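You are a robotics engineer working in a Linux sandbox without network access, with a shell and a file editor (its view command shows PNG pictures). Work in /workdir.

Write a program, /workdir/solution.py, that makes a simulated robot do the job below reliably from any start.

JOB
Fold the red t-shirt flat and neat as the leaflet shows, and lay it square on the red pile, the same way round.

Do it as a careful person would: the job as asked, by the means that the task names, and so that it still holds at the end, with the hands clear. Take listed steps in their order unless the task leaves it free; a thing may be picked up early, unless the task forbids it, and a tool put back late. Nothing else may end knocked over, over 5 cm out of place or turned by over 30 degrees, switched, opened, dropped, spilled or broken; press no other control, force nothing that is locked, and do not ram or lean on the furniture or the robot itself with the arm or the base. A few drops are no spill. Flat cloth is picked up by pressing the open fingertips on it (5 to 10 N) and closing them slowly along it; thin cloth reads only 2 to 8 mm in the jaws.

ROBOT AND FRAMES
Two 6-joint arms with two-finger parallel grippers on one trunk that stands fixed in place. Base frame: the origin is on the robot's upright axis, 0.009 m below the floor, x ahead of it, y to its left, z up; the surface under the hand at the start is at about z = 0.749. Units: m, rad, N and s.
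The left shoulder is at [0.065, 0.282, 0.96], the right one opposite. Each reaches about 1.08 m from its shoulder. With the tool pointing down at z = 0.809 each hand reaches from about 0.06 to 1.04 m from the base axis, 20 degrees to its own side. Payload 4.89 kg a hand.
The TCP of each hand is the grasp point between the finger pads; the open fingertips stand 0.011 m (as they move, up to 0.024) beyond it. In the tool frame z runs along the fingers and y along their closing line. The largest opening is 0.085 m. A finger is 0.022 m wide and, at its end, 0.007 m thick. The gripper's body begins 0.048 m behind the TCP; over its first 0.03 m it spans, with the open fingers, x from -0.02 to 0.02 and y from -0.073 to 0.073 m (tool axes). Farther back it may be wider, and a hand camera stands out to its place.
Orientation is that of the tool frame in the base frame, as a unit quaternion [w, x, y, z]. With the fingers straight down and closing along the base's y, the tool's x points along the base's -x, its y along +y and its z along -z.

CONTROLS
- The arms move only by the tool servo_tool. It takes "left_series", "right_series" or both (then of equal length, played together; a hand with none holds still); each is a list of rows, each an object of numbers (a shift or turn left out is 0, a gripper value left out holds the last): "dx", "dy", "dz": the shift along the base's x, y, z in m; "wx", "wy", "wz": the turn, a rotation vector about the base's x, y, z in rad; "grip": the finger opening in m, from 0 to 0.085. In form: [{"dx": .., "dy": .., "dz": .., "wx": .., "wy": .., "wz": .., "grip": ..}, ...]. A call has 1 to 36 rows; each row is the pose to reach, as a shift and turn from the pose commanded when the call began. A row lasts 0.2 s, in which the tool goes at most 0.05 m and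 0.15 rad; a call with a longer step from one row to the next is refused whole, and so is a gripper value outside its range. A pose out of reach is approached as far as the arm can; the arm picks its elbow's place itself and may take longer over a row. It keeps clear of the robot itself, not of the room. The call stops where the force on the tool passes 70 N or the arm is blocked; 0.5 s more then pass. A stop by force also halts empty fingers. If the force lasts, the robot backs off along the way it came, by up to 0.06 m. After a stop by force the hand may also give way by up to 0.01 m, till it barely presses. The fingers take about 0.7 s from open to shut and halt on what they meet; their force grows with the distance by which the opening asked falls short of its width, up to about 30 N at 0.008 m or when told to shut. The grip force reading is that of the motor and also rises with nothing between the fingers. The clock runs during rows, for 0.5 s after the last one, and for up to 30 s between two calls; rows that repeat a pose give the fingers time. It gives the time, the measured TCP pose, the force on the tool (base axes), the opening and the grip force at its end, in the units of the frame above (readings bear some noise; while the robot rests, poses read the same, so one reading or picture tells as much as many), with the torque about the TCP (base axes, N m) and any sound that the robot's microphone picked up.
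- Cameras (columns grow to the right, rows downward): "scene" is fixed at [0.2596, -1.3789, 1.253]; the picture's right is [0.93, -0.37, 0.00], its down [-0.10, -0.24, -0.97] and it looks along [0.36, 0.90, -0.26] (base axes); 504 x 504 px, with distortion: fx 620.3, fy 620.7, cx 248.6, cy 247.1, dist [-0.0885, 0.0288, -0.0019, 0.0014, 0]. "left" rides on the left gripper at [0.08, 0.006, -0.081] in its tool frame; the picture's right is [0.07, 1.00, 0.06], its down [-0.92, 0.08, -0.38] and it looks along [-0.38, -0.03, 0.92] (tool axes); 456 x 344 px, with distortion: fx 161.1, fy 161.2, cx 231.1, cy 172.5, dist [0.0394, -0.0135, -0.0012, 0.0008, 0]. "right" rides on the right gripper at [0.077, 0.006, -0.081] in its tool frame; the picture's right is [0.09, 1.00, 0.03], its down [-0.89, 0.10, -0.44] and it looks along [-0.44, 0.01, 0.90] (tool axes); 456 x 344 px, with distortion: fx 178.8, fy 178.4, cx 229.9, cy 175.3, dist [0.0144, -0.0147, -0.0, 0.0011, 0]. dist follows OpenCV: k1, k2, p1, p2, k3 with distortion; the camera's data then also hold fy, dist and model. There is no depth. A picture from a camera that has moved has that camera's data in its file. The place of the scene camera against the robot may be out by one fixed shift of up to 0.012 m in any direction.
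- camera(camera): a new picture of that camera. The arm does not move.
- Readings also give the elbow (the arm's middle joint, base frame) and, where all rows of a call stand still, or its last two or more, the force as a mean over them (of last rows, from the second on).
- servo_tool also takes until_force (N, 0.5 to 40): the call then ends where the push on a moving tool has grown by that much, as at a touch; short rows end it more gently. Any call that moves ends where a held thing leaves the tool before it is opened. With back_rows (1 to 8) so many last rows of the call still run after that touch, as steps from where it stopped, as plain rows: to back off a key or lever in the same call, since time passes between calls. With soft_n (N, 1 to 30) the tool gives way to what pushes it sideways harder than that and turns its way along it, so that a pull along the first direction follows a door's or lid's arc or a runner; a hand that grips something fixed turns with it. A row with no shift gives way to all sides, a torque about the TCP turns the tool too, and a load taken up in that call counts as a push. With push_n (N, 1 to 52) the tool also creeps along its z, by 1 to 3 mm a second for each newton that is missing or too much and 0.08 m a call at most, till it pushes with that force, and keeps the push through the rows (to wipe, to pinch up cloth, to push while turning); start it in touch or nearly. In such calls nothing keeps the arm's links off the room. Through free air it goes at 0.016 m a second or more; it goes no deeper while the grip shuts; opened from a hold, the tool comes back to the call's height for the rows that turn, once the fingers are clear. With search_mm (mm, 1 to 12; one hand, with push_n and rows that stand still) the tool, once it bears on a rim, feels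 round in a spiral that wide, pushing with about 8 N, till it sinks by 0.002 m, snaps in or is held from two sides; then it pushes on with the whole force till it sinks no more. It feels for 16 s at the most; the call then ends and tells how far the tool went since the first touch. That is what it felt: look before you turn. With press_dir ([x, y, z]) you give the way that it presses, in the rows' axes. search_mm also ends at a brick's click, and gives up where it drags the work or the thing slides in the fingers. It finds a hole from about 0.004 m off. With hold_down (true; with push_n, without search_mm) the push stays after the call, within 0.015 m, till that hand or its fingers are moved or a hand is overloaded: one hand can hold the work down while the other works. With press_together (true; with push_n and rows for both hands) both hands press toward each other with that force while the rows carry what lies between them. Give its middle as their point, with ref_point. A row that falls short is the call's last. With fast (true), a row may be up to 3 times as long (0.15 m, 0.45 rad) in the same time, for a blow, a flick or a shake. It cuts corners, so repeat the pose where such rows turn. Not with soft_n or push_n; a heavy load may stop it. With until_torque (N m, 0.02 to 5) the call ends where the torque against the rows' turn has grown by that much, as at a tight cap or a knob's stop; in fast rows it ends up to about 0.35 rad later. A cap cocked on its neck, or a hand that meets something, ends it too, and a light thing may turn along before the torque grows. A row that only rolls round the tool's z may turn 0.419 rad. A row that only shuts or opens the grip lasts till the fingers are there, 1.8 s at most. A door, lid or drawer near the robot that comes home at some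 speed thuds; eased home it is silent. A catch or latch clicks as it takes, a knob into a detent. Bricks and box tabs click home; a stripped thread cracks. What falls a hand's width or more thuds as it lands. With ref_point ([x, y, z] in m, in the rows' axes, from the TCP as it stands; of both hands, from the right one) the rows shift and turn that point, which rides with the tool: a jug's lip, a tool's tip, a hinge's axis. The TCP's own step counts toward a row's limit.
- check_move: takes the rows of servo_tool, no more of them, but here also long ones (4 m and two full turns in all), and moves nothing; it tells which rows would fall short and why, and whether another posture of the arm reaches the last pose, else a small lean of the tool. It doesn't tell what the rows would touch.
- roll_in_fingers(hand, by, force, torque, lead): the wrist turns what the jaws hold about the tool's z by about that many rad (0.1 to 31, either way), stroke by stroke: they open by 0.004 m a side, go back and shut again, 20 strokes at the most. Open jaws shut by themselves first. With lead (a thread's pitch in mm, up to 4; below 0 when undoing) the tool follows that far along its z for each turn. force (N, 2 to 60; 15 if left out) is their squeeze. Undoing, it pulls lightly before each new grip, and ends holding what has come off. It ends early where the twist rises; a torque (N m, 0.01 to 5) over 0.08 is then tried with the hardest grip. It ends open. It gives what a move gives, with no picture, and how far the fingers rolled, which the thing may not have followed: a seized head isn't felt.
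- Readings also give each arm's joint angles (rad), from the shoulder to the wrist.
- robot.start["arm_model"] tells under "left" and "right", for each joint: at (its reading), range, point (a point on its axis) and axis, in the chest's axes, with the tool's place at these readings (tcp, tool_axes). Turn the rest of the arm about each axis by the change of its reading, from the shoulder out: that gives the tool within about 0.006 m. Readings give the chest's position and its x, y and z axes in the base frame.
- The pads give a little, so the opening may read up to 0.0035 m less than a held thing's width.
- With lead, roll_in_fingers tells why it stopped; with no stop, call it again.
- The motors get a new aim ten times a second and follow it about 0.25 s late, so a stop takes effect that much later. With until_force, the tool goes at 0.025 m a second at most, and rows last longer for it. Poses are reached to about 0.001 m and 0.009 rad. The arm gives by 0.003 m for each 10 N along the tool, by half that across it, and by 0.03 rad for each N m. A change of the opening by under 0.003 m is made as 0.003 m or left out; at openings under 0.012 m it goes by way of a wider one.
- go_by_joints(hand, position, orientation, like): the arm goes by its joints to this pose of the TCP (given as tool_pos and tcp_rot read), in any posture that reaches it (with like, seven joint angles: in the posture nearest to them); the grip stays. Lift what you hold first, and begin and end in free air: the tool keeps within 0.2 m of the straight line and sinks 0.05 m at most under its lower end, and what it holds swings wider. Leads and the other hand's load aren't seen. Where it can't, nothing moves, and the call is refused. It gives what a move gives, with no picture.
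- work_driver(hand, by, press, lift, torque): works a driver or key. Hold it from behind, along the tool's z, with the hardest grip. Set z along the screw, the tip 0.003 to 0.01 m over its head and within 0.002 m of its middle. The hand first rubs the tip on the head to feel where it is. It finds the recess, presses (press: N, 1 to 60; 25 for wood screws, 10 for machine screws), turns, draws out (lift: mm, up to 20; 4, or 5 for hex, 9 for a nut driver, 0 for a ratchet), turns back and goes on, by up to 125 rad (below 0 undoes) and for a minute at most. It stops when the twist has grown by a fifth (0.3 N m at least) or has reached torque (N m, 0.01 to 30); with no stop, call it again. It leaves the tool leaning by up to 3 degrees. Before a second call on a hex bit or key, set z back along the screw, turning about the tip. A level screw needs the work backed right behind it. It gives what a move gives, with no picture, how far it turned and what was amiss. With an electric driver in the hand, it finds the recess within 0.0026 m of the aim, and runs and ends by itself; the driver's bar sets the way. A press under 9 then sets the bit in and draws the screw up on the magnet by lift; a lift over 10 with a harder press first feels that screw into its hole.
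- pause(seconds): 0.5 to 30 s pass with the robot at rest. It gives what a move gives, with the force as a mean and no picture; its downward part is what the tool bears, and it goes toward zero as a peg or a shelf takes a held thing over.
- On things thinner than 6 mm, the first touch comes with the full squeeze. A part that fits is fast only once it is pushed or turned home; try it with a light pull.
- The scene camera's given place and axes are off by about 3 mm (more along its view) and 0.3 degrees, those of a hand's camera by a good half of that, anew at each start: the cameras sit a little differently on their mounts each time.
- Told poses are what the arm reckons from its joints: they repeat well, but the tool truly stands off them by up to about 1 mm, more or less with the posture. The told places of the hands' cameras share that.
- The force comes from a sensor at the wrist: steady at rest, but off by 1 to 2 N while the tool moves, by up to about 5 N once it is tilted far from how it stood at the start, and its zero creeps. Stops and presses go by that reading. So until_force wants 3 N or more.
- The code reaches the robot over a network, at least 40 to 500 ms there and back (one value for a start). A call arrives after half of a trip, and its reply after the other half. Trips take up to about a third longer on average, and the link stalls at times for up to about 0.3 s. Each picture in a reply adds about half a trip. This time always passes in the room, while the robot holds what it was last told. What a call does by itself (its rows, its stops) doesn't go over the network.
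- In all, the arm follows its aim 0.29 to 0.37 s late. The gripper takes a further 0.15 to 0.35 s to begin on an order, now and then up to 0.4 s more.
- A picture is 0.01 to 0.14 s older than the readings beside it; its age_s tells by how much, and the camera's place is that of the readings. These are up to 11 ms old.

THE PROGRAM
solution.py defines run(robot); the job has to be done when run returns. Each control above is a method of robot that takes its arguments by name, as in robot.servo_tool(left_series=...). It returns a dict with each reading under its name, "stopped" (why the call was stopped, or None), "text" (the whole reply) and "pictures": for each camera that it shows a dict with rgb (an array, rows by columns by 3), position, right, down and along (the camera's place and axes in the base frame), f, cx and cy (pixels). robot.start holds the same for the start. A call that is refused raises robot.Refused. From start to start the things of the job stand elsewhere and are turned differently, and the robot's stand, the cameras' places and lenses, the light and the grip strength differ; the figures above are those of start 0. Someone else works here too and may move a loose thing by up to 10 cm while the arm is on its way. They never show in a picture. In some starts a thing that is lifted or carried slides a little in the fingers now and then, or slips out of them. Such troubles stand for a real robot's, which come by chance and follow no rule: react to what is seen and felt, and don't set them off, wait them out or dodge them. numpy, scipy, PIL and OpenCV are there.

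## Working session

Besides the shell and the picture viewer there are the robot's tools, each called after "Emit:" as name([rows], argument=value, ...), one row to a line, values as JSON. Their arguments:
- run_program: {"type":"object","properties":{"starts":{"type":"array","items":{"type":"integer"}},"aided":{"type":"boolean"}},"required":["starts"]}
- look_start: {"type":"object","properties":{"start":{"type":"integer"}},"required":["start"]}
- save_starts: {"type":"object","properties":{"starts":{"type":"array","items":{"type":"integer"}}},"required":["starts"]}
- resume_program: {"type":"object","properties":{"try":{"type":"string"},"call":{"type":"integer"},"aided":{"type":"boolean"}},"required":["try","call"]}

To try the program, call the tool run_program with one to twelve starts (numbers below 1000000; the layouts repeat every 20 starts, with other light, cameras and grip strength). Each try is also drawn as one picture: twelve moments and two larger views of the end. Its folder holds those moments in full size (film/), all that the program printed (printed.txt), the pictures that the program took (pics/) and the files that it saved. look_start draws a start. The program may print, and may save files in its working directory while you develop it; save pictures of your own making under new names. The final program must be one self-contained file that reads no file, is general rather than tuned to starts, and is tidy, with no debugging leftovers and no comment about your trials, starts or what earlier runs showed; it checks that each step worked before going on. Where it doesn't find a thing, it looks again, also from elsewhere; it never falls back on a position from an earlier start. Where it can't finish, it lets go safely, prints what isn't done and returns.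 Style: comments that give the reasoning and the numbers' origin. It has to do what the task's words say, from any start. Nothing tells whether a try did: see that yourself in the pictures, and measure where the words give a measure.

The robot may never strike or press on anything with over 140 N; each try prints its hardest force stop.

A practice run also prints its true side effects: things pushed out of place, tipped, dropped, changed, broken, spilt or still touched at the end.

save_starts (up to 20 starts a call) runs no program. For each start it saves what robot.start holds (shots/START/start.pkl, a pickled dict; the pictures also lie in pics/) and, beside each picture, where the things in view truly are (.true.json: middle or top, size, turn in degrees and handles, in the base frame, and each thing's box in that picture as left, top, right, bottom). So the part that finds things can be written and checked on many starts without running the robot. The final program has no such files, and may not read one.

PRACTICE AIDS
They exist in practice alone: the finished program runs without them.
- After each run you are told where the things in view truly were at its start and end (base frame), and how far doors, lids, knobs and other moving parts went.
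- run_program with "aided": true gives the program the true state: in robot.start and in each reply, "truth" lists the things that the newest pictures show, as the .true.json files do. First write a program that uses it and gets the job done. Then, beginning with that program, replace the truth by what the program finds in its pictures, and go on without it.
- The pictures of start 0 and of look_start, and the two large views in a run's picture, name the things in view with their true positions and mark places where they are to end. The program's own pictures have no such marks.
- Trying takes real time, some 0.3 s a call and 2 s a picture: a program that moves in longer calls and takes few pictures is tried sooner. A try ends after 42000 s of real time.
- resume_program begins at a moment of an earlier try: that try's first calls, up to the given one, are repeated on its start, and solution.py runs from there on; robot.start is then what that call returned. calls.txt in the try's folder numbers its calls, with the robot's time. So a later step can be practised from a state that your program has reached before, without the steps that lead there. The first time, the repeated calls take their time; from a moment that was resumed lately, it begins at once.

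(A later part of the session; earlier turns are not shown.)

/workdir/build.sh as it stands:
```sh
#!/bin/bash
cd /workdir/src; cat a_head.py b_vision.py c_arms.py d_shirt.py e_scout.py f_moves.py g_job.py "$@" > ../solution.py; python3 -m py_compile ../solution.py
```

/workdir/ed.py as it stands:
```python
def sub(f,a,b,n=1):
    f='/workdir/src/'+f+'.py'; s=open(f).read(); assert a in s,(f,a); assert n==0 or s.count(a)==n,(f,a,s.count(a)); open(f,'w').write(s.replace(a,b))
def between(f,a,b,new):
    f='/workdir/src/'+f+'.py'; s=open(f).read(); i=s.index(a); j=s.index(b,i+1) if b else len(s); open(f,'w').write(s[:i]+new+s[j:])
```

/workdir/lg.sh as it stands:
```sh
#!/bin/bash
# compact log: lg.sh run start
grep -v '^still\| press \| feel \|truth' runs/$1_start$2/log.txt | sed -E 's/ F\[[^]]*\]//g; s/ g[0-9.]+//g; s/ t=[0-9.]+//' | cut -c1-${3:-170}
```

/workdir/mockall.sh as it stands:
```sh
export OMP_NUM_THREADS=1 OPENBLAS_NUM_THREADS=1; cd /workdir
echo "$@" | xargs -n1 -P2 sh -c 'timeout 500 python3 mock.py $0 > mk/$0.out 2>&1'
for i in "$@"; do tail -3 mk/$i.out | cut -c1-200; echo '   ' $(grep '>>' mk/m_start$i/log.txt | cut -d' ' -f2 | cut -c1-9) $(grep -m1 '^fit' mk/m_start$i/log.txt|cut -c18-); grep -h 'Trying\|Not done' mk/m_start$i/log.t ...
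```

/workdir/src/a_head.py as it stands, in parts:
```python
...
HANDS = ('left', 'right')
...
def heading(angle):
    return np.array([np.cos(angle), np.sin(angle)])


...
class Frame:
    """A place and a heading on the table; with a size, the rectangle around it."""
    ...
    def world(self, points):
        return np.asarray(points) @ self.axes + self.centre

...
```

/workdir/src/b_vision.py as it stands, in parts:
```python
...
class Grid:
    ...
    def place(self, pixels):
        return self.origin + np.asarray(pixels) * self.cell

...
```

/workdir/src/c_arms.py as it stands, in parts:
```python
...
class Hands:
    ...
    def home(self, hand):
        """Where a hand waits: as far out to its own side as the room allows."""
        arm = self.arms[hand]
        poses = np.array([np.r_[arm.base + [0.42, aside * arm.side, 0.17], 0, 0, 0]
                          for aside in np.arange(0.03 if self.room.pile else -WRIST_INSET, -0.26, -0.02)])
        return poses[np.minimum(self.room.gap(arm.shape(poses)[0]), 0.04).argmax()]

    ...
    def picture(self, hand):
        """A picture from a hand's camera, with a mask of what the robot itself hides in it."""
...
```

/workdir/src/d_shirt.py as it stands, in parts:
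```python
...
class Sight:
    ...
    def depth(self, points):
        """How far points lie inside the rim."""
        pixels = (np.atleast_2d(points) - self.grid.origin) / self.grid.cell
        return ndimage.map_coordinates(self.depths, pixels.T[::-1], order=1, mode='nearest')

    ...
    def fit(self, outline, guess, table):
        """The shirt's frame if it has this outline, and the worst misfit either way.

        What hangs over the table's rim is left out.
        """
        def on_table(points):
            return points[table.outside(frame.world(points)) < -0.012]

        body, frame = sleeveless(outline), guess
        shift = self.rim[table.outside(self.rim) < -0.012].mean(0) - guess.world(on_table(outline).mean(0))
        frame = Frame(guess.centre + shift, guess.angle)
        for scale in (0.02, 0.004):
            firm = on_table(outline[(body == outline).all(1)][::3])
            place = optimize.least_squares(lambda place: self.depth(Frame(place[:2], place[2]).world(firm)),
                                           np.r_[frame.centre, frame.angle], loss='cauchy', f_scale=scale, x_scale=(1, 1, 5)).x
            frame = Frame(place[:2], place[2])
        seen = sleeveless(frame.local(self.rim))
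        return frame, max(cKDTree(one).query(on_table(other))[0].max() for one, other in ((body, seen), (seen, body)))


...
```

```bash
cd /workdir && cp -r src src_bak8 && ./build.sh && awk 'length>120 {print FILENAME":"FNR": "length": "$0}' src/[a-g]_*.py; python3 -m pyflakes solution.py 2>&1 | head; wc solution.py; grep -n -i 'start [0-9]\|trial\|run [0-9]\|tried\|earlier' solution.py
```

```text
src/c_arms.py:534: 123:         lens = np.array([[picture['f'], 0, picture['cx']], [0, picture.get('fy', picture['f']), picture['cy']], [0, 0, 1]])
src/c_arms.py:563: 122:         lean = aim * (np.arctan2(slope, height + higher) / slope)[:, None] + (heading(yaw) * (tilt - self.squint[hand])).T
src/c_arms.py:574: 124:         hand = min(views, key=lambda hand: views[hand][0] + 0.05 * np.linalg.norm(views[hand][1][:3] - self.home(hand)[:3]))
src/d_shirt.py:121: 127:                                            np.r_[frame.centre, frame.angle], loss='cauchy', f_scale=scale, x_scale=(1, 1, 5)).x
src/f_moves.py:40: 122:             poses[:, k] += weight * np.c_[middle + pair[:, :2] @ axes, pair[:, 2], pair[:, 3] + angle, pair[:, 4:] @ axes]
python3.13: No module named pyflakes
  2108  13198 109644 solution.py
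1243:# Each step is laid out in the shirt's frame, so that it can be tried on paper for any place
```

```bash
cd /workdir && cat > /tmp/t1.py <<'EOF'
from ed import *
sub('c_arms', """        lens = np.array([[picture['f'], 0, picture['cx']], [0, picture.get('fy', picture['f']), picture['cy']], [0, 0, 1]])
""", """        lens = np.array([[picture['f'], 0, picture['cx']],
                         [0, picture.get('fy', picture['f']), picture['cy']], [0, 0, 1]])
""")
sub('c_arms', """        lean = aim * (np.arctan2(slope, height + higher) / slope)[:, None] + (heading(yaw) * (tilt - self.squint[hand])).T
""", """        lean = aim * (np.arctan2(slope, height + higher) / slope)[:, None]
        lean += (heading(yaw) * (tilt - self.squint[hand])).T
""")
sub('c_arms', """        hand = min(views, key=lambda hand: views[hand][0] + 0.05 * np.linalg.norm(views[hand][1][:3] - self.home(hand)[:3]))
        goals = {other: self.home(other) for other in HANDS}
""", """        goals = {hand: self.home(hand) for hand in HANDS}
        hand = min(views, key=lambda hand: views[hand][0] + 0.05 * np.linalg.norm((views[hand][1] - goals[hand])[:3]))
""")
sub('d_shirt', """            place = optimize.least_squares(lambda place: self.depth(Frame(place[:2], place[2]).world(firm)),
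                                           np.r_[frame.centre, frame.angle], loss='cauchy', f_scale=scale, x_scale=(1, 1, 5)).x
""", """            place = optimize.least_squares(lambda place: self.depth(Frame(place[:2], place[2]).world(firm)),
                                           np.r_[frame.centre, frame.angle],
                                           loss='cauchy', f_scale=scale, x_scale=(1, 1, 5)).x
""")
sub('f_moves', """            poses[:, k] += weight * np.c_[middle + pair[:, :2] @ axes, pair[:, 2], pair[:, 3] + angle, pair[:, 4:] @ axes]
""", """            poses[:, k] += weight * np.c_[middle + pair[:, :2] @ axes, pair[:, 2],
                                          pair[:, 3] + angle, pair[:, 4:] @ axes]
""")
EOF
cp /tmp/t1.py t1_.py && python3 t1_.py && rm t1_.py && ./build.sh dev.py x2.py && timeout 400 ./mockall.sh 3 5
```

```text
  !! arms 7 -0.012 pinch lift shake_out
room 3 sim 227 awake 89 cpu 79 on pile [-0.119 -0.101] [0.127 0.104]
    shake_out lay_by_he fold_side fold_side fold_hem put_on_pi 0.009 [0.608 0.046] 181.0
  !! arms 7 -0.014 pinch lift shake_out
room 5 sim 257 awake 100 cpu 88 on pile [-0.119 -0.1  ] [0.128 0.102]
    shake_out lay_by_he fold_side fold_side fold_hem put_on_pi push_home push_home push_home 0.007 [0.618 0.013] 177.4
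```

```bash
cd /workdir && cat mock.py | head -120
```

```text
"""kinematic stand-in for the robot: python3 mock.py ROOM [START]"""
import sys,os,pickle,time
i=int(sys.argv[1]); st=sys.argv[2] if len(sys.argv)>2 else str(i)
R=pickle.load(open('/workdir/rooms.pkl','rb'))[i]; S0=pickle.load(open('/workdir/shots/2/start.pkl','rb'))
d=f'/workdir/mk/m_start{st}'; os.system(f'rm -rf {d}'); os.makedirs(d); os.chdir(d)
exec(compile(open('/workdir/solution.py').read(),'/workdir/solution.py','exec'))
SEEN=set()
def pf(p,R,y):
    q=pose_from(p,R); q[3]=y+wrap(q[3]-y); return q
def warn(*a):
    f=sys._getframe(2); n=[]
    while f: n.append(f.f_code.co_name); f=f.f_back
    k=(a[0],*[x for x in n if x not in('servo_tool','play','follow','g')][:3])
    if k not in SEEN: SEEN.add(k); builtins.print(*a,*k[1:])
class Mock:
    class Refused(Exception): pass
    def __init__(s):
        s.start=S0; s.p={h:np.array(S0[h+'_tool_pos']) for h in HANDS}; s.R={h:Rotation.from_quat(np.roll(S0[h+'_tcp_rot'],-1)).as_matrix() for h in HANDS}
        s.w={h:.085 for h in HANDS}; s.f={h:0 for h in HANDS}; s.t=0; s.awake=0; s.hold={}; s.arms={h:Arm(h,S0) for h in HANDS}; s.yaw={h:0 for h in HANDS}
        g=lattice(np.arange(-.3,.3,.003),np.arange(-.3,.3,.003)).reshape(-1,2); poly=OUTLINE[::4].astype('f4')
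        s.M=g[[cv2.pointPolygonTest(poly,tuple(q),False)>0 for q in g]]
        v=TOP-s.M[:,0]; s.pr=(v>.103)&(np.abs(s.M[:,1])<(0.2-v)*.44)|(np.abs(v-.235)<.014)&(np.abs(s.M[:,1])<.063); s.up=np.ones(len(s.M),bool); s.lay=np.zeros(len(s.M))
        s.X=Frame(R['heap'][0],R['heap'][1]-np.pi/2).world(s.M*[.3,.42]); s.heap=True; s.up[:]=False
        s.table=Frame(*R['table'],TABLE_SIZE); s.pile=Frame(*R['pile'],(.228,.205)); s.z=R['z']
    def tip(s,h): return s.p[h]+.024*s.R[h][:,2]
    def floor(s,h):
        t=s.tip(h); Rm=np.abs(s.R[h][2]); b=s.z+.06*(s.pile.outside(t)<-.02); on=np.linalg.norm(s.X-t[:2],axis=1).min()<.02
        return b+max(.006*on-Rm[1]*s.w[h]/2,Rm[1]*(s.w[h]/2+.007))+.011*Rm[0]-tip_rise(s.w[h])
    def reply(s,stopped=None):
        r={'time':round(s.t,1),'stopped':stopped,'text':''}
        for h in HANDS: r.update({h+'_tool_pos':s.p[h].round(4).tolist(),h+'_tcp_rot':np.roll(Rotation.from_matrix(s.R[h]).as_quat(),1).tolist(),h+'_ft_force':[0,0,s.f[h]],h+'_torque':[0,0,0],h+'_width':.0065 if h in s.hold else round(s.w[h],4),h+'_finger_force':20})
        return r
    def pause(s,seconds): return s.reply()
    def servo_tool(s,left_series=None,right_series=None,fast=False,until_force=None,push_n=None,**k):
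        ser={h:x for h,x in (('left',left_series),('right',right_series)) if x}; p0=dict(s.p); R0=dict(s.R); n=len(next(iter(ser.values()))); assert n<=36
        t0={h:s.tip(h) for h in ser}; stop=None; T=s.t
        for j in range(n):
            s.t+=.2
            for h,rows in ser.items():
                r=rows[j]; p=p0[h]+[r.get(c,0) for c in('dx','dy','dz')]; Rm=Rotation.from_rotvec([r.get(c,0) for c in('wx','wy','wz')]).as_matrix()@R0[h]
                m=3 if fast else 1
                if np.linalg.norm(p-s.p[h])>.05*m+.01*bool(push_n) or Rotation.from_matrix(Rm@s.R[h].T).magnitude()>.15*m: raise s.Refused(f'row {j} too long {np.linalg.norm(p-s.p[h])} {Rotation.from_matrix(Rm@s.R[h].T).magnitude()}')
                s.p[h],s.R[h]=p,Rm; s.w[h]=r.get('grip',s.w[h]); assert 0<=s.w[h]<=.085
                if s.tip(h)[2]<s.z+.02 and -.02<s.pile.outside(s.tip(h))<.015:
                    l=s.pile.local(s.tip(h)); ax=np.abs(l).argmax(); mv=-np.sign(l[ax])*s.pile.axes[ax]*(.015-s.pile.outside(s.tip(h))); s.pile.centre+=mv; s.X+=mv
                pen=s.floor(h)-s.tip(h)[2]; s.f[h]=0
                if push_n and s.w[h]>.06 and np.linalg.norm((s.tip(h)-t0[h])[:2])>.005: pen=0
                if push_n or pen>0:
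                    s.f[h]=7; s.p[h]=p+[0,0,pen]
                    if until_force: stop='as much as was asked'
                    elif pen>.004 and not push_n: warn('  !! pressed',h,round(pen,3))
            P={h:pf(s.p[h],s.R[h],s.yaw[h]) for h in HANDS}; s.yaw={h:P[h][3] for h in HANDS}; sh={h:s.arms[h].shape(P[h]) for h in HANDS}
            for h in ser:
                if sh[h][1]>.008 or sh[h][2]<-.04: warn('  !! reach',h,j,P[h].round(2),sh[h][1].round(3),sh[h][2].round(3))
            if gap_between(sh['left'][0],sh['right'][0])<-.01: warn('  !! arms',j,gap_between(sh['left'][0],sh['right'][0]).round(3))
            for h in ser:
                dist=np.linalg.norm(s.X-s.tip(h)[:2],axis=1)
                if s.w[h]<.002 and h not in s.hold and s.f[h] and dist.min()<.01: s.hold[h]=None; s.top=0; s.trail=[]
                if h in s.hold and push_n: s.hold[h]=(s.tip(h)[:2],P[h][3])
            if s.hold:
                mid=np.mean([s.tip(h) for h in s.hold],0); s.top=max(s.top,mid[2]-s.z); s.trail.append(mid)
                if until_force and len(s.hold)==2 and np.linalg.norm(s.tip('left')-s.tip('right'))>.46: stop='as much as was asked'
                if all(s.w[h]>.01 for h in s.hold): s.release()
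            if stop: break
        s.t+=.7
        if push_n and all(s.w[h]>.06 for h in ser):
            a=np.mean([t0[h] for h in ser],0)[:2]; b=np.mean([s.tip(h) for h in ser],0)[:2]; h=list(ser)[0]
            if s.pile.outside(a)<0: s.pile.centre+=b-a
            else: s.X=Frame(b,wrap(s.yaw[h]-pf(p0[h],R0[h],0)[3])).world(s.X-a)
        if s.hold or push_n or (not until_force and min(min(s.tip(h)[2],t0[h][2]) for h in ser)<s.z+.04): s.awake+=s.t-T
        return s.reply(stop)
    def release(s):
        A=np.array([v[0] for v in s.hold.values()]); B=np.array([s.tip(h)[:2] for h in s.hold]); tr=np.array(s.trail); a,b=A.mean(0),B.mean(0)
        if s.top>.3:
            back=unit(tr[np.flatnonzero(tr[:,2]>s.z+.2)[-1],:2]-b)
            if s.pile.outside(b)<0:
                u=unit(s.X.mean(0)-a); s.X=Frame(b,angle_of(back)).world(Frame(a,angle_of(u)).local(s.X)*[1,-1]); s.up=~s.up; s.lay=-s.lay
            elif s.heap:
                l=unit(s.tip('left')[:2]-s.tip('right')[:2]); v=TOP-.16-s.M[:,0]; s.X=b+np.abs(v)[:,None]*back+s.M[:,1:]*l*.95
                s.up=(v<0)^(left_of(back)@l<0); s.lay=s.up*1.; s.heap=False
            else:
                l0=unit(A[0]-A[1]); u=left_of(l0); u*=np.sign((s.X.mean(0)-a)@u); l1=unit(B[0]-B[1]); k=np.linalg.norm(s.X-A[0],axis=1).argmin()
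                s.up[:]=s.up[k]^((left_of(u)@l0)*(left_of(back)@l1)<0); s.lay[:]=0
                s.X=b+(s.M[:,:1]+TOP-.025)*back+s.M[:,1:]*np.sign(s.M[k,1])*l1
        elif s.top<.035: s.X=s.X+b-a
        else:
            u=unit(b-a); e=(s.X-(a+b)/2)@u; m=e<0; s.X[m]-=2*e[m,None]*u; s.up[m]=~s.up[m]; s.lay[m]=2*s.lay.max()+1-s.lay[m]
        s.hold={}
    def camera(s,camera):
        s.t+=.3
        h=camera if camera in HANDS else 'left'; p=dict(S0['pictures'][h]); R0=Rotation.from_quat(np.roll(S0[h+'_tcp_rot'],-1)).as_matrix(); D=s.R[h]@R0.T
        p['position']=s.p[h]+D@(np.array(p['position'])-S0[h+'_tool_pos']); p['dist']=[0]*5; p['fy']=p['f']
        for k in('right','down','along'): p[k]=D@p[k]
        u,v=np.meshgrid(np.arange(456),np.arange(344)); ray=((u-p['cx'])/p['f'])[...,None]*p['right']+((v-p['cy'])/p['f'])[...,None]*p['down']+p['along']
        hit=lambda z:(p['position']+ray*((z-p['position'][2])/np.minimum(ray[...,2:],-1e-3)))[...,:2]
        im=np.full((344,456,3),130,'u1'); q=hit(s.z+.055); im[s.pile.outside(q)<0]=(170,50,50); l=s.pile.local(q); vv=.114-l[...,0]; im[(vv>.103)&(np.abs(l[...,1])<(.2-vv)*.44)]=(230,200,80)
        tex=np.zeros((600,600),'u1'); o=np.argsort(s.lay,kind='stable'); c=np.rint((s.X[o]+[0,1.2])/.004).astype(int); tex[c[:,1],c[:,0]]=1+((s.pr&s.up)*(1+(TOP-s.M[:,0]>.21)))[o]
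        q=((hit(s.z+(.07 if s.pile.outside(s.X.mean(0))<0 else .004))+[0,1.2])/.004).astype('f4'); t=cv2.remap(cv2.medianBlur(tex,3),q,None,cv2.INTER_NEAREST); im[t==1]=(170,50,50); im[t==2]=(230,200,80); im[t==3]=(230,225,225)
        p['rgb']=im; return dict(s.reply(),pictures={camera:p})
def survey(self):
    r=self.room; r.z=R['z']; r.table=Frame(*R['table'],TABLE_SIZE); r.leaflet=Frame(*R['leaflet'],LEAFLET_SIZE); r.pile=Frame(*R['pile'],(.23,.21)); r.pile_height=.06; self.shirt_at=np.array(R['heap'][0]); self.measure_pile()
Scout.survey=survey
REC=[]
_play=Hands.play
def play(self,rows,grip=None,**o):
    r=_play(self,rows,grip,**o); REC.append((sys._getframe(1).f_code.co_name+'/'+sys._getframe(2).f_code.co_name,{h:(np.array([self.pose[h]]) if 'until_force' in o else v) for h,v in rows.items()},self.width('right'))); return r
Hands.play=play
m=Mock(); t0=time.time(); print=log
run(m); builtins.print('room',i,'sim',round(m.t),'awake',round(m.awake),'cpu',round(time.time()-t0),'on pile',m.pile.local(m.X).min(0).round(3),m.pile.local(m.X).max(0).round(3))
pickle.dump(REC,open('rec.pkl','wb'))
```

Emit:
run_program(starts=[620,621,622,623,624,625,626,627,628,629,632,638])

```text
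start 620: the program ran to its end; ended at 388 s after 151 calls; force stops 0; side effects: none; picture: runs/048_start620/film.png
truly, at the start (base frame, m): red t-shirt middle [0.692, 0.063, 0.779], its own corners (two of the hem, then the upper outer ends) [[0.622, 0.102, 0.751], [0.674, 0.038, 0.754], [0.66, -0.017, 0.751], [0.66, 0.163, 0.751]], the middle of its top edge [0.782, 0.015, 0.759], 18% lying open; folded red t-shirt middle [0.683, -0.454, 0.801], turned -109.0 degrees; folded red t-shirt middle [0.683, -0.46, 0.78], turned -108.0 degrees; folded red t-shirt middle [0.69, -0.453, 0.76], turned -111.0 degrees
truly, at the end (base frame, m): red t-shirt middle [0.674, -0.435, 0.825], its own corners (two of the hem, then the upper outer ends) [[0.799, -0.447, 0.809], [0.76, -0.526, 0.819], [0.722, -0.424, 0.825], [0.698, -0.473, 0.827]], the middle of its top edge [0.793, -0.473, 0.818], 28% lying open; folded red t-shirt middle [0.676, -0.436, 0.801], turned -110.0 degrees; folded red t-shirt middle [0.675, -0.441, 0.78], turned -109.0 degrees; folded red t-shirt middle [0.679, -0.432, 0.76], turned -112.0 degrees
On the pile: the print is 11 mm off, the cloth juts out by 9 mm.
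The shirt lies folded on the pile.

start 621: the program ran to its end; ended at 171 s after 60 calls; force stops 0; side effects: cs shirt on the floor; picture: runs/048_start621/film.png
truly, at the start (base frame, m): red t-shirt middle [0.964, 0.011, 0.777], its own corners (two of the hem, then the upper outer ends) [[1.042, -0.011, 0.748], [0.976, 0.039, 0.751], [0.978, 0.096, 0.748], [1.018, -0.08, 0.748]], the middle of its top edge [0.866, 0.037, 0.756], 18% lying open; shirt leaflet middle [0.679, 0.375, 0.879], turned 99.0 degrees
truly, at the end (base frame, m): red t-shirt middle [0.471, -0.232, 0.023], its own corners (two of the hem, then the upper outer ends) [[0.368, -0.311, 0.008], [0.455, -0.066, 0.03], [0.525, -0.032, 0.018], [0.479, -0.411, 0.021]], the middle of its top edge [0.479, -0.193, 0.018], 32% lying open; shirt leaflet middle [0.679, 0.375, 0.879], turned 99.0 degrees
ng it on the pile (the shirt is neither on the table nor on the pile).

start 622: the program ran to its end; ended at 336 s after 140 calls; force stops 0; side effects: none; picture: runs/048_start622/film.png
truly, at the start (base frame, m): red t-shirt middle [0.557, 0.053, 0.768], its own corners (two of the hem, then the upper outer ends) [[0.477, 0.062, 0.74], [0.55, 0.023, 0.743], [0.557, -0.034, 0.739], [0.489, 0.133, 0.739]], the middle of its top edge [0.658, 0.042, 0.748], 18% lying open; shirt leaflet middle [0.795, -0.409, 0.871], turned -91.0 degrees; folded red t-shirt middle [0.499, -0.547, 0.79], turned -99.0 degrees; folded red t-shirt middle [0.501, -0.56, 0.769], turned -98.0 degrees; folded red t-shirt middle [0.507, -0.556, 0.749], turned -100.0 degrees
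truly, at the end (base frame, m): red t-shirt middle [0.49, -0.55, 0.815], its own corners (two of the hem, then the upper outer ends) [[0.598, -0.521, 0.825], [0.592, -0.613, 0.806], [0.543, -0.524, 0.814], [0.534, -0.592, 0.814]], the middle of its top edge [0.607, -0.574, 0.806], 26% lying open; folded red t-shirt middle [0.499, -0.547, 0.79], turned -99.0 degrees; folded red t-shirt middle [0.501, -0.56, 0.769], turned -98.0 degrees; folded red t-shirt middle [0.507, -0.556, 0.749], turned -100.0 degrees
On the pile: the print is 8 mm off, the cloth juts out by 6 mm.
The shirt lies folded on the pile.

start 623: the program ran to its end; ended at 325 s after 127 calls; force stops 0; side effects: none; picture: runs/048_start623/film.png
truly, at the start (base frame, m): red t-shirt middle [0.663, 0.012, 0.768], its own corners (two of the hem, then the upper outer ends) [[0.59, 0.046, 0.739], [0.646, -0.014, 0.742], [0.635, -0.07, 0.739], [0.624, 0.11, 0.739]], the middle of its top edge [0.755, -0.03, 0.747], 18% lying open; folded red t-shirt middle [0.618, -0.466, 0.79], turned -78.0 degrees
truly, at the end (base frame, m): red t-shirt middle [0.611, -0.465, 0.816], its own corners (two of the hem, then the upper outer ends) [[0.712, -0.425, 0.807], [0.707, -0.49, 0.817], [0.632, -0.448, 0.812], [0.662, -0.482, 0.816]], the middle of its top edge [0.739, -0.441, 0.796], 28% lying open; folded red t-shirt middle [0.618, -0.466, 0.79], turned -78.0 degrees; folded red t-shirt middle [0.624, -0.466, 0.769], turned -77.0 degrees; folded red t-shirt middle [0.629, -0.459, 0.748], turned -80.0 degrees
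On the pile: the print is 24 mm off, the cloth juts out by 6 mm.
The shirt lies folded on the pile.

start 624: the program ran to its end; ended at 386 s after 144 calls; force stops 0; side effects: none; picture: runs/048_start624/film.png
truly, at the start (base frame, m): red t-shirt middle [0.583, -0.032, 0.773], its own corners (two of the hem, then the upper outer ends) [[0.506, -0.01, 0.745], [0.571, -0.06, 0.747], [0.569, -0.117, 0.744], [0.529, 0.059, 0.744]], the middle of its top edge [0.682, -0.058, 0.752], 17% lying open; folded red t-shirt middle [0.522, -0.444, 0.795], turned -60.0 degrees; folded red t-shirt middle [0.528, -0.449, 0.774], turned -59.0 degrees; folded red t-shirt middle [0.53, -0.441, 0.753], turned -62.0 degrees
truly, at the end (base frame, m): red t-shirt middle [0.508, -0.447, 0.818], its own corners (two of the hem, then the upper outer ends) [[0.594, -0.338, 0.81], [0.647, -0.426, 0.811], [0.528, -0.526, 0.815], [0.541, -0.458, 0.813]], the middle of its top edge [0.612, -0.394, 0.814], 26% lying open; folded red t-shirt middle [0.522, -0.444, 0.795], turned -60.0 degrees; folded red t-shirt middle [0.528, -0.449, 0.774], turned -59.0 degrees; folded red t-shirt middle [0.53, -0.441, 0.753], turned -62.0 degrees
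On the pile: the print is 4 mm off, the cloth juts out by 8 mm.
The shirt lies folded on the pile.

start 625: the program ran to its end; ended at 418 s after 148 calls; force stops 0; side effects: none; picture: runs/048_start625/film.png
truly, at the start (base frame, m): red t-shirt middle [0.678, 0.024, 0.768], its own corners (two of the hem, then the upper outer ends) [[0.6, 0.046, 0.739], [0.666, -0.004, 0.742], [0.665, -0.061, 0.739], [0.624, 0.114, 0.739]], the middle of its top edge [0.777, -0.002, 0.747], 18% lying open; folded red t-shirt middle [0.621, -0.402, 0.789], turned -122.0 degrees; folded red t-shirt middle [0.62, -0.405, 0.769], turned -121.0 degrees; folded red t-shirt middle [0.628, -0.403, 0.748], turned -123.0 degrees
truly, at the end (base frame, m): red t-shirt middle [0.612, -0.401, 0.813], its own corners (two of the hem, then the upper outer ends) [[0.732, -0.441, 0.806], [0.67, -0.518, 0.805], [0.644, -0.389, 0.821], [0.613, -0.447, 0.807]], the middle of its top edge [0.708, -0.479, 0.807], 28% lying open; folded red t-shirt middle [0.617, -0.405, 0.789], turned -128.0 degrees; folded red t-shirt middle [0.614, -0.409, 0.769], turned -127.0 degrees; folded red t-shirt middle [0.624, -0.403, 0.748], turned -129.0 degrees
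On the pile: the print is 9 mm off, the cloth juts out by 4 mm.
The shirt lies folded on the pile.

start 626: the program ran to its end; ended at 349 s after 127 calls; force stops 0; side effects: none; picture: runs/048_start626/film.png
truly, at the start (base frame, m): red t-shirt middle [0.69, -0.044, 0.773], its own corners (two of the hem, then the upper outer ends) [[0.629, 0.009, 0.744], [0.667, -0.065, 0.747], [0.642, -0.116, 0.744], [0.679, 0.061, 0.744]], the middle of its top edge [0.768, -0.109, 0.752], 18% lying open; folded red t-shirt middle [0.603, -0.466, 0.795], turned -103.0 degrees; folded red t-shirt middle [0.603, -0.481, 0.774], turned -102.0 degrees; folded red t-shirt middle [0.61, -0.477, 0.753], turned -104.0 degrees; shirt leaflet middle [0.925, -0.469, 0.875], turned -90.0 degrees
truly, at the end (base frame, m): red t-shirt middle [0.598, -0.469, 0.819], its own corners (two of the hem, then the upper outer ends) [[0.736, -0.412, 0.803], [0.695, -0.564, 0.809], [0.651, -0.461, 0.821], [0.615, -0.509, 0.81]], the middle of its top edge [0.716, -0.488, 0.813], 27% lying open; folded red t-shirt middle [0.602, -0.466, 0.795], turned -103.0 degrees; folded red t-shirt middle [0.603, -0.481, 0.774], turned -102.0 degrees; folded red t-shirt middle [0.61, -0.477, 0.753], turned -104.0 degrees
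On the pile: the print is 4 mm off, the cloth juts out by 5 mm.
The shirt lies folded on the pile.

start 627: the program ran to its end; ended at 692 s after 210 calls; force stops 0; side effects: none; picture: runs/048_start627/film.png
truly, at the start (base frame, m): red t-shirt middle [0.911, -0.066, 0.777], its own corners (two of the hem, then the upper outer ends) [[0.878, 0.007, 0.748], [0.882, -0.076, 0.751], [0.837, -0.111, 0.748], [0.945, 0.033, 0.748]], the middle of its top edge [0.955, -0.159, 0.756], 18% lying open; folded red t-shirt middle [0.587, -0.429, 0.799], turned -113.0 degrees; folded red t-shirt middle [0.591, -0.435, 0.778], turned -112.0 degrees; folded red t-shirt middle [0.6, -0.43, 0.757], turned -115.0 degrees
truly, at the end (base frame, m): red t-shirt middle [0.75, -0.061, 0.745], its own corners (two of the hem, then the upper outer ends) [[0.555, -0.236, 0.75], [0.805, -0.34, 0.751], [1.018, -0.073, 0.763], [0.622, 0.075, 0.632]], the middle of its top edge [0.832, 0.13, 0.748], 84% lying open; folded red t-shirt middle [0.587, -0.429, 0.799], turned -113.0 degrees; folded red t-shirt middle [0.591, -0.435, 0.778], turned -112.0 degrees; folded red t-shirt middle [0.6, -0.43, 0.757], turned -115.0 degrees
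Not done: folding the shirt and laying it on the pile (time).

start 628: the program ran to its end; ended at 327 s after 127 calls; force stops 0; side effects: none; picture: runs/048_start628/film.png
truly, at the start (base frame, m): red t-shirt middle [0.624, 0.07, 0.767], its own corners (two of the hem, then the upper outer ends) [[0.544, 0.059, 0.738], [0.625, 0.039, 0.741], [0.646, -0.014, 0.738], [0.539, 0.131, 0.738]], the middle of its top edge [0.725, 0.085, 0.746], 18% lying open; folded red t-shirt middle [0.632, -0.452, 0.789], turned -72.0 degrees; folded red t-shirt middle [0.639, -0.453, 0.768], turned -71.0 degrees; folded red t-shirt middle [0.643, -0.444, 0.747], turned -74.0 degrees; shirt leaflet middle [0.913, -0.302, 0.869], turned -91.0 degrees
truly, at the end (base frame, m): red t-shirt middle [0.627, -0.457, 0.812], its own corners (two of the hem, then the upper outer ends) [[0.731, -0.38, 0.799], [0.74, -0.471, 0.809], [0.645, -0.445, 0.81], [0.679, -0.481, 0.818]], the middle of its top edge [0.742, -0.413, 0.8], 28% lying open; folded red t-shirt middle [0.632, -0.452, 0.789], turned -72.0 degrees; folded red t-shirt middle [0.639, -0.454, 0.768], turned -71.0 degrees; folded red t-shirt middle [0.643, -0.444, 0.747], turned -74.0 degrees
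On the pile: the print is 12 mm off, the cloth juts out by 7 mm.
The shirt lies folded on the pile.

start 629: the program ran to its end; ended at 572 s after 228 calls; force stops 0; side effects: none; picture: runs/048_start629/film.png
truly, at the start (base frame, m): red t-shirt middle [0.68, -0.042, 0.776], its own corners (two of the hem, then the upper outer ends) [[0.614, 0.004, 0.747], [0.66, -0.065, 0.75], [0.639, -0.119, 0.747], [0.659, 0.06, 0.747]], the middle of its top edge [0.765, -0.1, 0.755], 18% lying open; folded red t-shirt middle [0.554, -0.467, 0.798], turned -108.0 degrees; folded red t-shirt middle [0.554, -0.482, 0.777], turned -107.0 degrees; folded red t-shirt middle [0.561, -0.476, 0.756], turned -110.0 degrees; shirt leaflet middle [0.885, -0.444, 0.879], turned -86.0 degrees
truly, at the end (base frame, m): red t-shirt middle [0.542, -0.462, 0.822], its own corners (two of the hem, then the upper outer ends) [[0.678, -0.469, 0.813], [0.645, -0.532, 0.817], [0.547, -0.499, 0.82], [0.597, -0.438, 0.821]], the middle of its top edge [0.65, -0.511, 0.818], 25% lying open; folded red t-shirt middle [0.554, -0.467, 0.798], turned -108.0 degrees; folded red t-shirt middle [0.554, -0.482, 0.777], turned -107.0 degrees; folded red t-shirt middle [0.561, -0.476, 0.756], turned -110.0 degrees
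a hand fell short by 0.065 m
d (arm near the other arm); the commanded pose is now the measured one
a hand fell short by 0.084 m
a hand fell short by 0.076 m
a hand fell short by 0.050 m
On the pile: the print is 13 mm off, the cloth juts out by 7 mm.
The shirt lies folded on the pile.

start 632: the program ran to its end; ended at 497 s after 192 calls; force stops 0; side effects: none; picture: runs/048_start632/film.png
truly, at the start (base frame, m): red t-shirt middle [0.638, -0.065, 0.76], its own corners (two of the hem, then the upper outer ends) [[0.559, -0.046, 0.732], [0.627, -0.093, 0.734], [0.627, -0.15, 0.731], [0.58, 0.023, 0.731]], the middle of its top edge [0.737, -0.087, 0.74], 18% lying open; folded red t-shirt middle [0.46, -0.551, 0.782], turned -99.0 degrees; folded red t-shirt middle [0.461, -0.559, 0.761], turned -98.0 degrees; folded red t-shirt middle [0.467, -0.556, 0.74], turned -100.0 degrees
truly, at the end (base frame, m): red t-shirt middle [0.449, -0.548, 0.806], its own corners (two of the hem, then the upper outer ends) [[0.579, -0.513, 0.794], [0.538, -0.624, 0.802], [0.489, -0.558, 0.797], [0.503, -0.576, 0.798]], the middle of its top edge [0.57, -0.569, 0.797], 29% lying open; folded red t-shirt middle [0.46, -0.551, 0.782], turned -99.0 degrees; folded red t-shirt middle [0.461, -0.559, 0.761], turned -98.0 degrees; folded red t-shirt middle [0.467, -0.556, 0.74], turned -100.0 degrees
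the pile was not recognised
On the pile: the print is 2 mm off, the cloth juts out by 13 mm.
The shirt lies folded on the pile.

start 638: the program ran to its end; ended at 653 s after 241 calls; force stops 0; side effects: none; picture: runs/048_start638/film.png
truly, at the start (base frame, m): red t-shirt middle [0.912, -0.069, 0.777], its own corners (two of the hem, then the upper outer ends) [[0.878, 0.004, 0.749], [0.883, -0.079, 0.751], [0.839, -0.115, 0.748], [0.945, 0.031, 0.748]], the middle of its top edge [0.957, -0.161, 0.756], 18% lying open; folded red t-shirt middle [0.48, -0.313, 0.799], turned -141.0 degrees; folded red t-shirt middle [0.475, -0.32, 0.778], turned -140.0 degrees; folded red t-shirt middle [0.482, -0.322, 0.757], turned -143.0 degrees; shirt leaflet middle [0.745, -0.518, 0.88], turned -137.0 degrees
truly, at the end (base frame, m): red t-shirt middle [0.673, -0.027, 0.738], its own corners (two of the hem, then the upper outer ends) [[0.725, -0.32, 0.749], [0.963, -0.086, 0.753], [0.763, 0.22, 0.723], [0.449, -0.077, 0.699]], the middle of its top edge [0.592, 0.054, 0.625], 76% lying open; folded red t-shirt middle [0.48, -0.313, 0.799], turned -141.0 degrees; folded red t-shirt middle [0.475, -0.32, 0.778], turned -140.0 degrees; folded red t-shirt middle [0.482, -0.322, 0.757], turned -143.0 degrees; shirt leaflet middle [0.745, -0.518, 0.88], turned -137.0 degrees
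the shirt is no longer where it was seen
Not done: folding the shirt and laying it on the pile (time).
```

View /workdir/runs/048_start621/film.png

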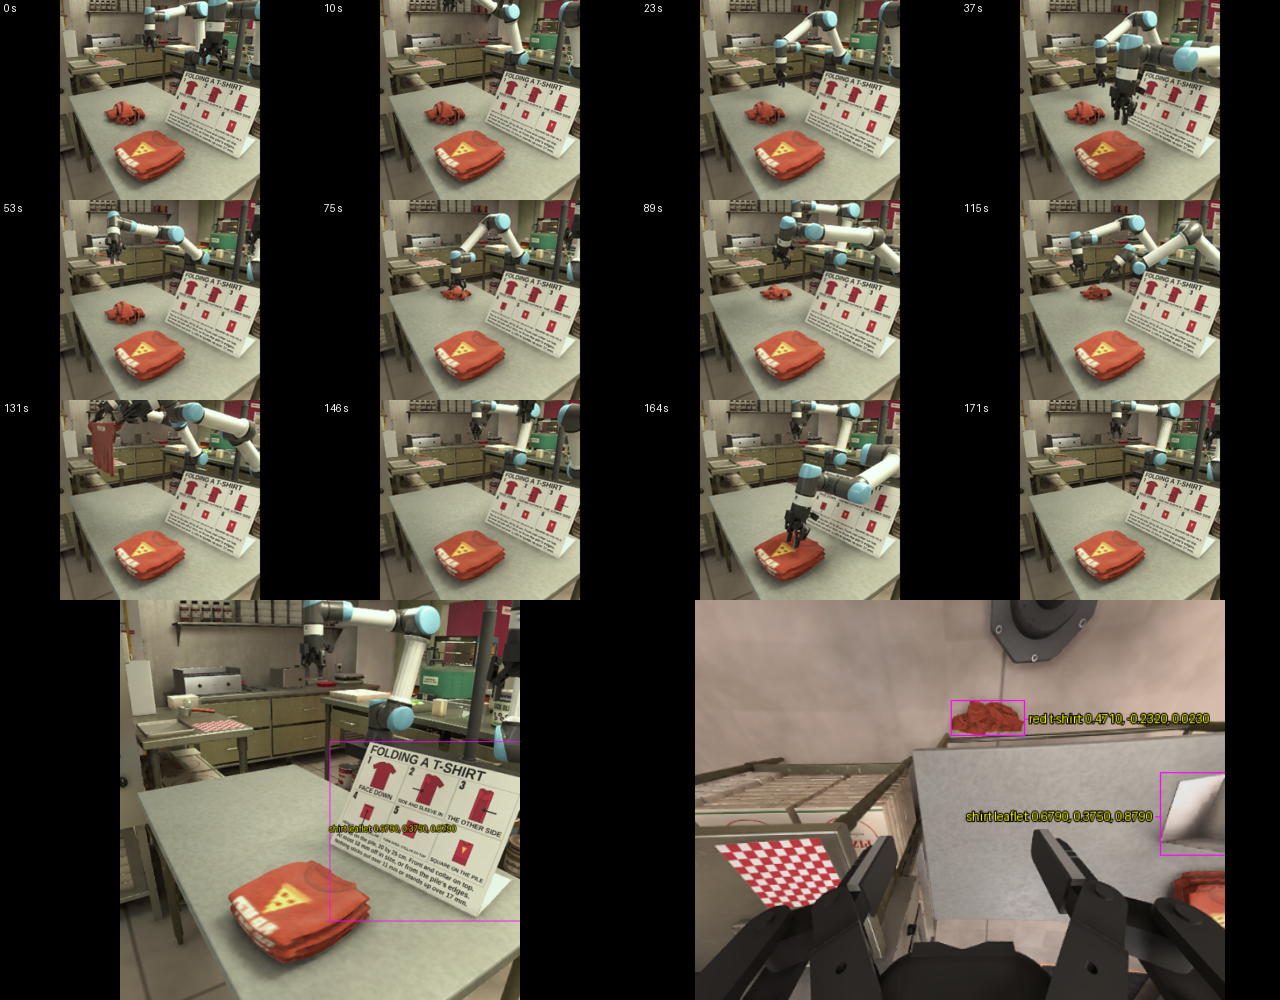

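```bash
cd /workdir; ./lg.sh 048 621 200; echo; ./lg.sh 048 627 150 | grep -v '^#'; echo;  ./lg.sh 048 638 150 | grep -v '^#'
```

```text
pile 18 [1.024 0.386] -174.6 [0.235 0.212] 0.0601 []
sight 24 [0.969 0.005] 0.0283
>> shake_out cpu=7
>> fetch cpu=7
>> bring_within_reach cpu=7
#28 [373 +4.8] slide r:[0.735 -0.278 0.774] w0.0861 
slide [0. 0.] 0.0 [-0.232 -0.284] 0.0
sight 34 [ 0.75  -0.261] 0.0297
>> shake_out cpu=17
#41 [748 +2.8] pinch l:[0.742 -0.174 0.773] w0.0029 r:[0.81 -0.342 0.775] w0.004 
#42 [907 +3.8] lift l:[0.956 -0.048 1.273] w0.0025 r:[0.952 -0.388 1.283] w0.0036 
#43 [1050 +4.1] shake_out l:[0.962 0.022 1.277] w0.0025 r:[0.951 -0.45 1.282] w0.0036 row 17 (right hand): the force on the tool changed by as much as
#44 [1219 +5.0] shake_out l:[0.448 0.012 0.785] w0.0025 r:[0.449 -0.423 0.785] w0.0036 
#45 [1296 +2.4] let_go l:[0.429 0.013 0.906] w0.0304 r:[0.455 -0.405 0.906] w0.0296 
PRINT Not done: folding the shirt and laying it on the pile (the shirt is neither on the table nor on the pile).
>> put_down cpu=32

pile 18 [ 0.581 -0.433] -25.1 [0.225 0.208] 0.0603 []
sight 24 [ 0.913 -0.067] 0.0289
>> shake_out cpu=7
sight 40 [ 0.821 -0.083] 0.1236
>> lay_by_hem cpu=11
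fit [0.486 0.527] 0.111 [ 0.814 -0.066] -74.6
>> fetch cpu=23
>> bring_within_reach cpu=23
>> shake_out cpu=35
>> fetch cpu=36
>> bring_within_reach cpu=36
slide [0. 0.] 0.0 [0.072 0.274] -24.0
sight 54 [ 0.795 -0.138] 0.1278
>> lay_by_hem cpu=38
sight 69 [ 0.806 -0.085] 0.1436
fit [0.486 0.527] 0.085 [ 0.767 -0.053] 147.4
fit [0.486 0.367] 0.155 [ 0.763 -0.059] 148.3
fit [0.486 0.367] 0.163 [0.809 0.013] 147.1
>> lay_by_hem cpu=46
sight 84 [ 0.79  -0.088] 0.1403
fit [0.486 0.527] 0.077 [ 0.756 -0.066] 153.5
fit [0.486 0.367] 0.104 [ 0.725 -0.131] 154.3
fit [0.486 0.367] 0.108 [ 0.788 -0.001] 154.0
>> shake_out cpu=54
sight 100 [ 0.89  -0.063] 0.115
>> shake_out cpu=66
sight 116 [ 0.856 -0.077] 0.1164
>> lay_by_hem cpu=69
sight 132 [ 0.79  -0.067] 0.1493
fit [0.486 0.527] 0.013 [ 0.77  -0.045] 111.8
fit [0.486 0.367] 0.076 [ 0.701 -0.073] 111.5
fit [0.486 0.367] 0.078 [ 0.841 -0.018] 112.2
>> lay_by_hem cpu=72
fit [0.486 0.527] 0.013 [ 0.77  -0.045] 111.8
>> fetch cpu=83
>> bring_within_reach cpu=83
>> shake_out cpu=89
>> fetch cpu=89
>> bring_within_reach cpu=89
slide [0. 0.] 0.0 [0.121 0.027] 0.0
sight 144 [ 0.884 -0.029] 0.1651
fit [0.486 0.527] 0.025 [ 0.886 -0.02 ] 111.5
fit [0.486 0.367] 0.074 [ 0.818 -0.047] 111.6
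fit [0.486 0.367] 0.073 [0.956 0.006] 111.5
>> lay_by_hem cpu=91
fit [0.486 0.527] 0.025 [ 0.886 -0.02 ] 111.5
>> fetch cpu=102
>> bring_within_reach cpu=102
>> shake_out cpu=107
>> fetch cpu=107
>> bring_within_reach cpu=107
slide [0. 0.] 0.0 [0.345 0.634] -48.0
sight 157 [ 0.905 -0.039] 0.153
fit [0.486 0.527] 0.034 [ 0.901 -0.027] 70.9
fit [0.486 0.367] 0.069 [ 0.86 -0.01] 63.8
fit [0.486 0.367] 0.071 [ 0.946 -0.071] 54.6
>> lay_by_hem cpu=110
sight 172 [ 0.816 -0.103] 0.1489
fit [0.486 0.527] 0.04 [ 0.814 -0.124] 245.8
fit [0.486 0.367] 0.087 [ 0.863 -0.15 ] 236.5
fit [0.486 0.367] 0.079 [ 0.746 -0.095] 246.9
>> shake_out cpu=115
sight 188 [ 0.912 -0.076] 0.0918
>> lay_by_hem cpu=119
sight 206 [ 0.753 -0.081] 0.1435
PRINT Not done: folding the shirt and laying it on the pile (time).
>> put_down cpu=126

pile 18 [ 0.482 -0.313] -53.1 [0.226 0.21 ] 0.0606 []
sight 24 [ 0.915 -0.064] 0.0279
>> shake_out cpu=8
sight 40 [0.842 0.028] 0.0572
>> shake_out cpu=11
>> fetch cpu=11
>> bring_within_reach cpu=11
slide [0. 0.] 0.0 [0.134 0.496] -36.0
sight 54 [0.834 0.034] 0.0619
>> shake_out cpu=13
sight 70 [ 0.742 -0.039] 0.1299
>> shake_out cpu=16
>> fetch cpu=16
>> bring_within_reach cpu=16
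slide [0. 0.] 0.0 [0.113 0.041] 0.0
sight 82 [0.84  0.006] 0.1339
>> lay_by_hem cpu=17
fit [0.486 0.527] 0.068 [ 0.863 -0.002] 5.4
>> fetch cpu=21
>> bring_within_reach cpu=21
slide [0. 0.] 0.0 [ 0.078 -0.026] 0.0
sight 94 [ 0.906 -0.018] 0.1308
>> lay_by_hem cpu=25
sight 109 [ 0.725 -0.07 ] 0.122
fit [0.486 0.367] 0.063 [ 0.64  -0.072] 131.5
fit [0.486 0.367] 0.065 [0.736 0.018] 133.6
>> lay_by_hem cpu=29
sight 124 [ 0.72  -0.066] 0.1198
fit [0.486 0.367] 0.065 [ 0.63  -0.066] 132.3
fit [0.486 0.367] 0.065 [0.729 0.028] 133.5
>> shake_out cpu=33
sight 140 [0.797 0.026] 0.095
>> shake_out cpu=37
sight 156 [0.773 0.032] 0.0841
>> shake_out cpu=39
>> fetch cpu=39
>> bring_within_reach cpu=39
slide [0. 0.] 0.0 [ 0.066 -0.063] 0.0
sight 169 [0.816 0.005] 0.1059
>> lay_by_hem cpu=41
fit [0.486 0.527] 0.205 [0.897 0.038] 17.4
>> fetch cpu=46
>> bring_within_reach cpu=46
slide [0. 0.] 0.0 [ 0.023 -0.031] 0.0
sight 182 [ 0.837 -0.021] 0.1068
>> lay_by_hem cpu=61
sight 199 [ 0.807 -0.027] 0.1493
fit [0.486 0.527] 0.016 [ 0.791 -0.009] 117.7
fit [0.486 0.367] 0.07 [ 0.727 -0.045] 119.3
fit [0.486 0.367] 0.073 [0.856 0.024] 118.0
>> lay_by_hem cpu=64
fit [0.486 0.527] 0.016 [ 0.791 -0.01 ] 117.7
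>> fetch cpu=68
>> bring_within_reach cpu=68
PRINT Trying again: the shirt is no longer where it was seen
>> put_down cpu=72
sight 210 [ 0.807 -0.026] 0.1496
fit [0.486 0.527] 0.018 [ 0.792 -0.01 ] 117.6
fit [0.486 0.367] 0.07 [ 0.728 -0.045] 119.4
fit [0.486 0.367] 0.072 [0.856 0.024] 118.1
>> lay_by_hem cpu=73
fit [0.486 0.527] 0.018 [ 0.792 -0.009] 117.6
>> fetch cpu=77
>> bring_within_reach cpu=77
slide [0. 0.] 0.0 [0.886 0.849] -84.0
sight 220 [0.917 0.06 ] 0.1339
fit [0.486 0.527] 0.053 [0.949 0.074] 40.4
fit [0.486 0.367] 0.065 [0.895 0.08 ] 54.9
fit [0.486 0.367] 0.064 [0.964 0.051] 37.5
>> lay_by_hem cpu=82
sight 237 [ 0.714 -0.07 ] 0.126
PRINT Not done: folding the shirt and laying it on the pile (time).
>> put_down cpu=85
```

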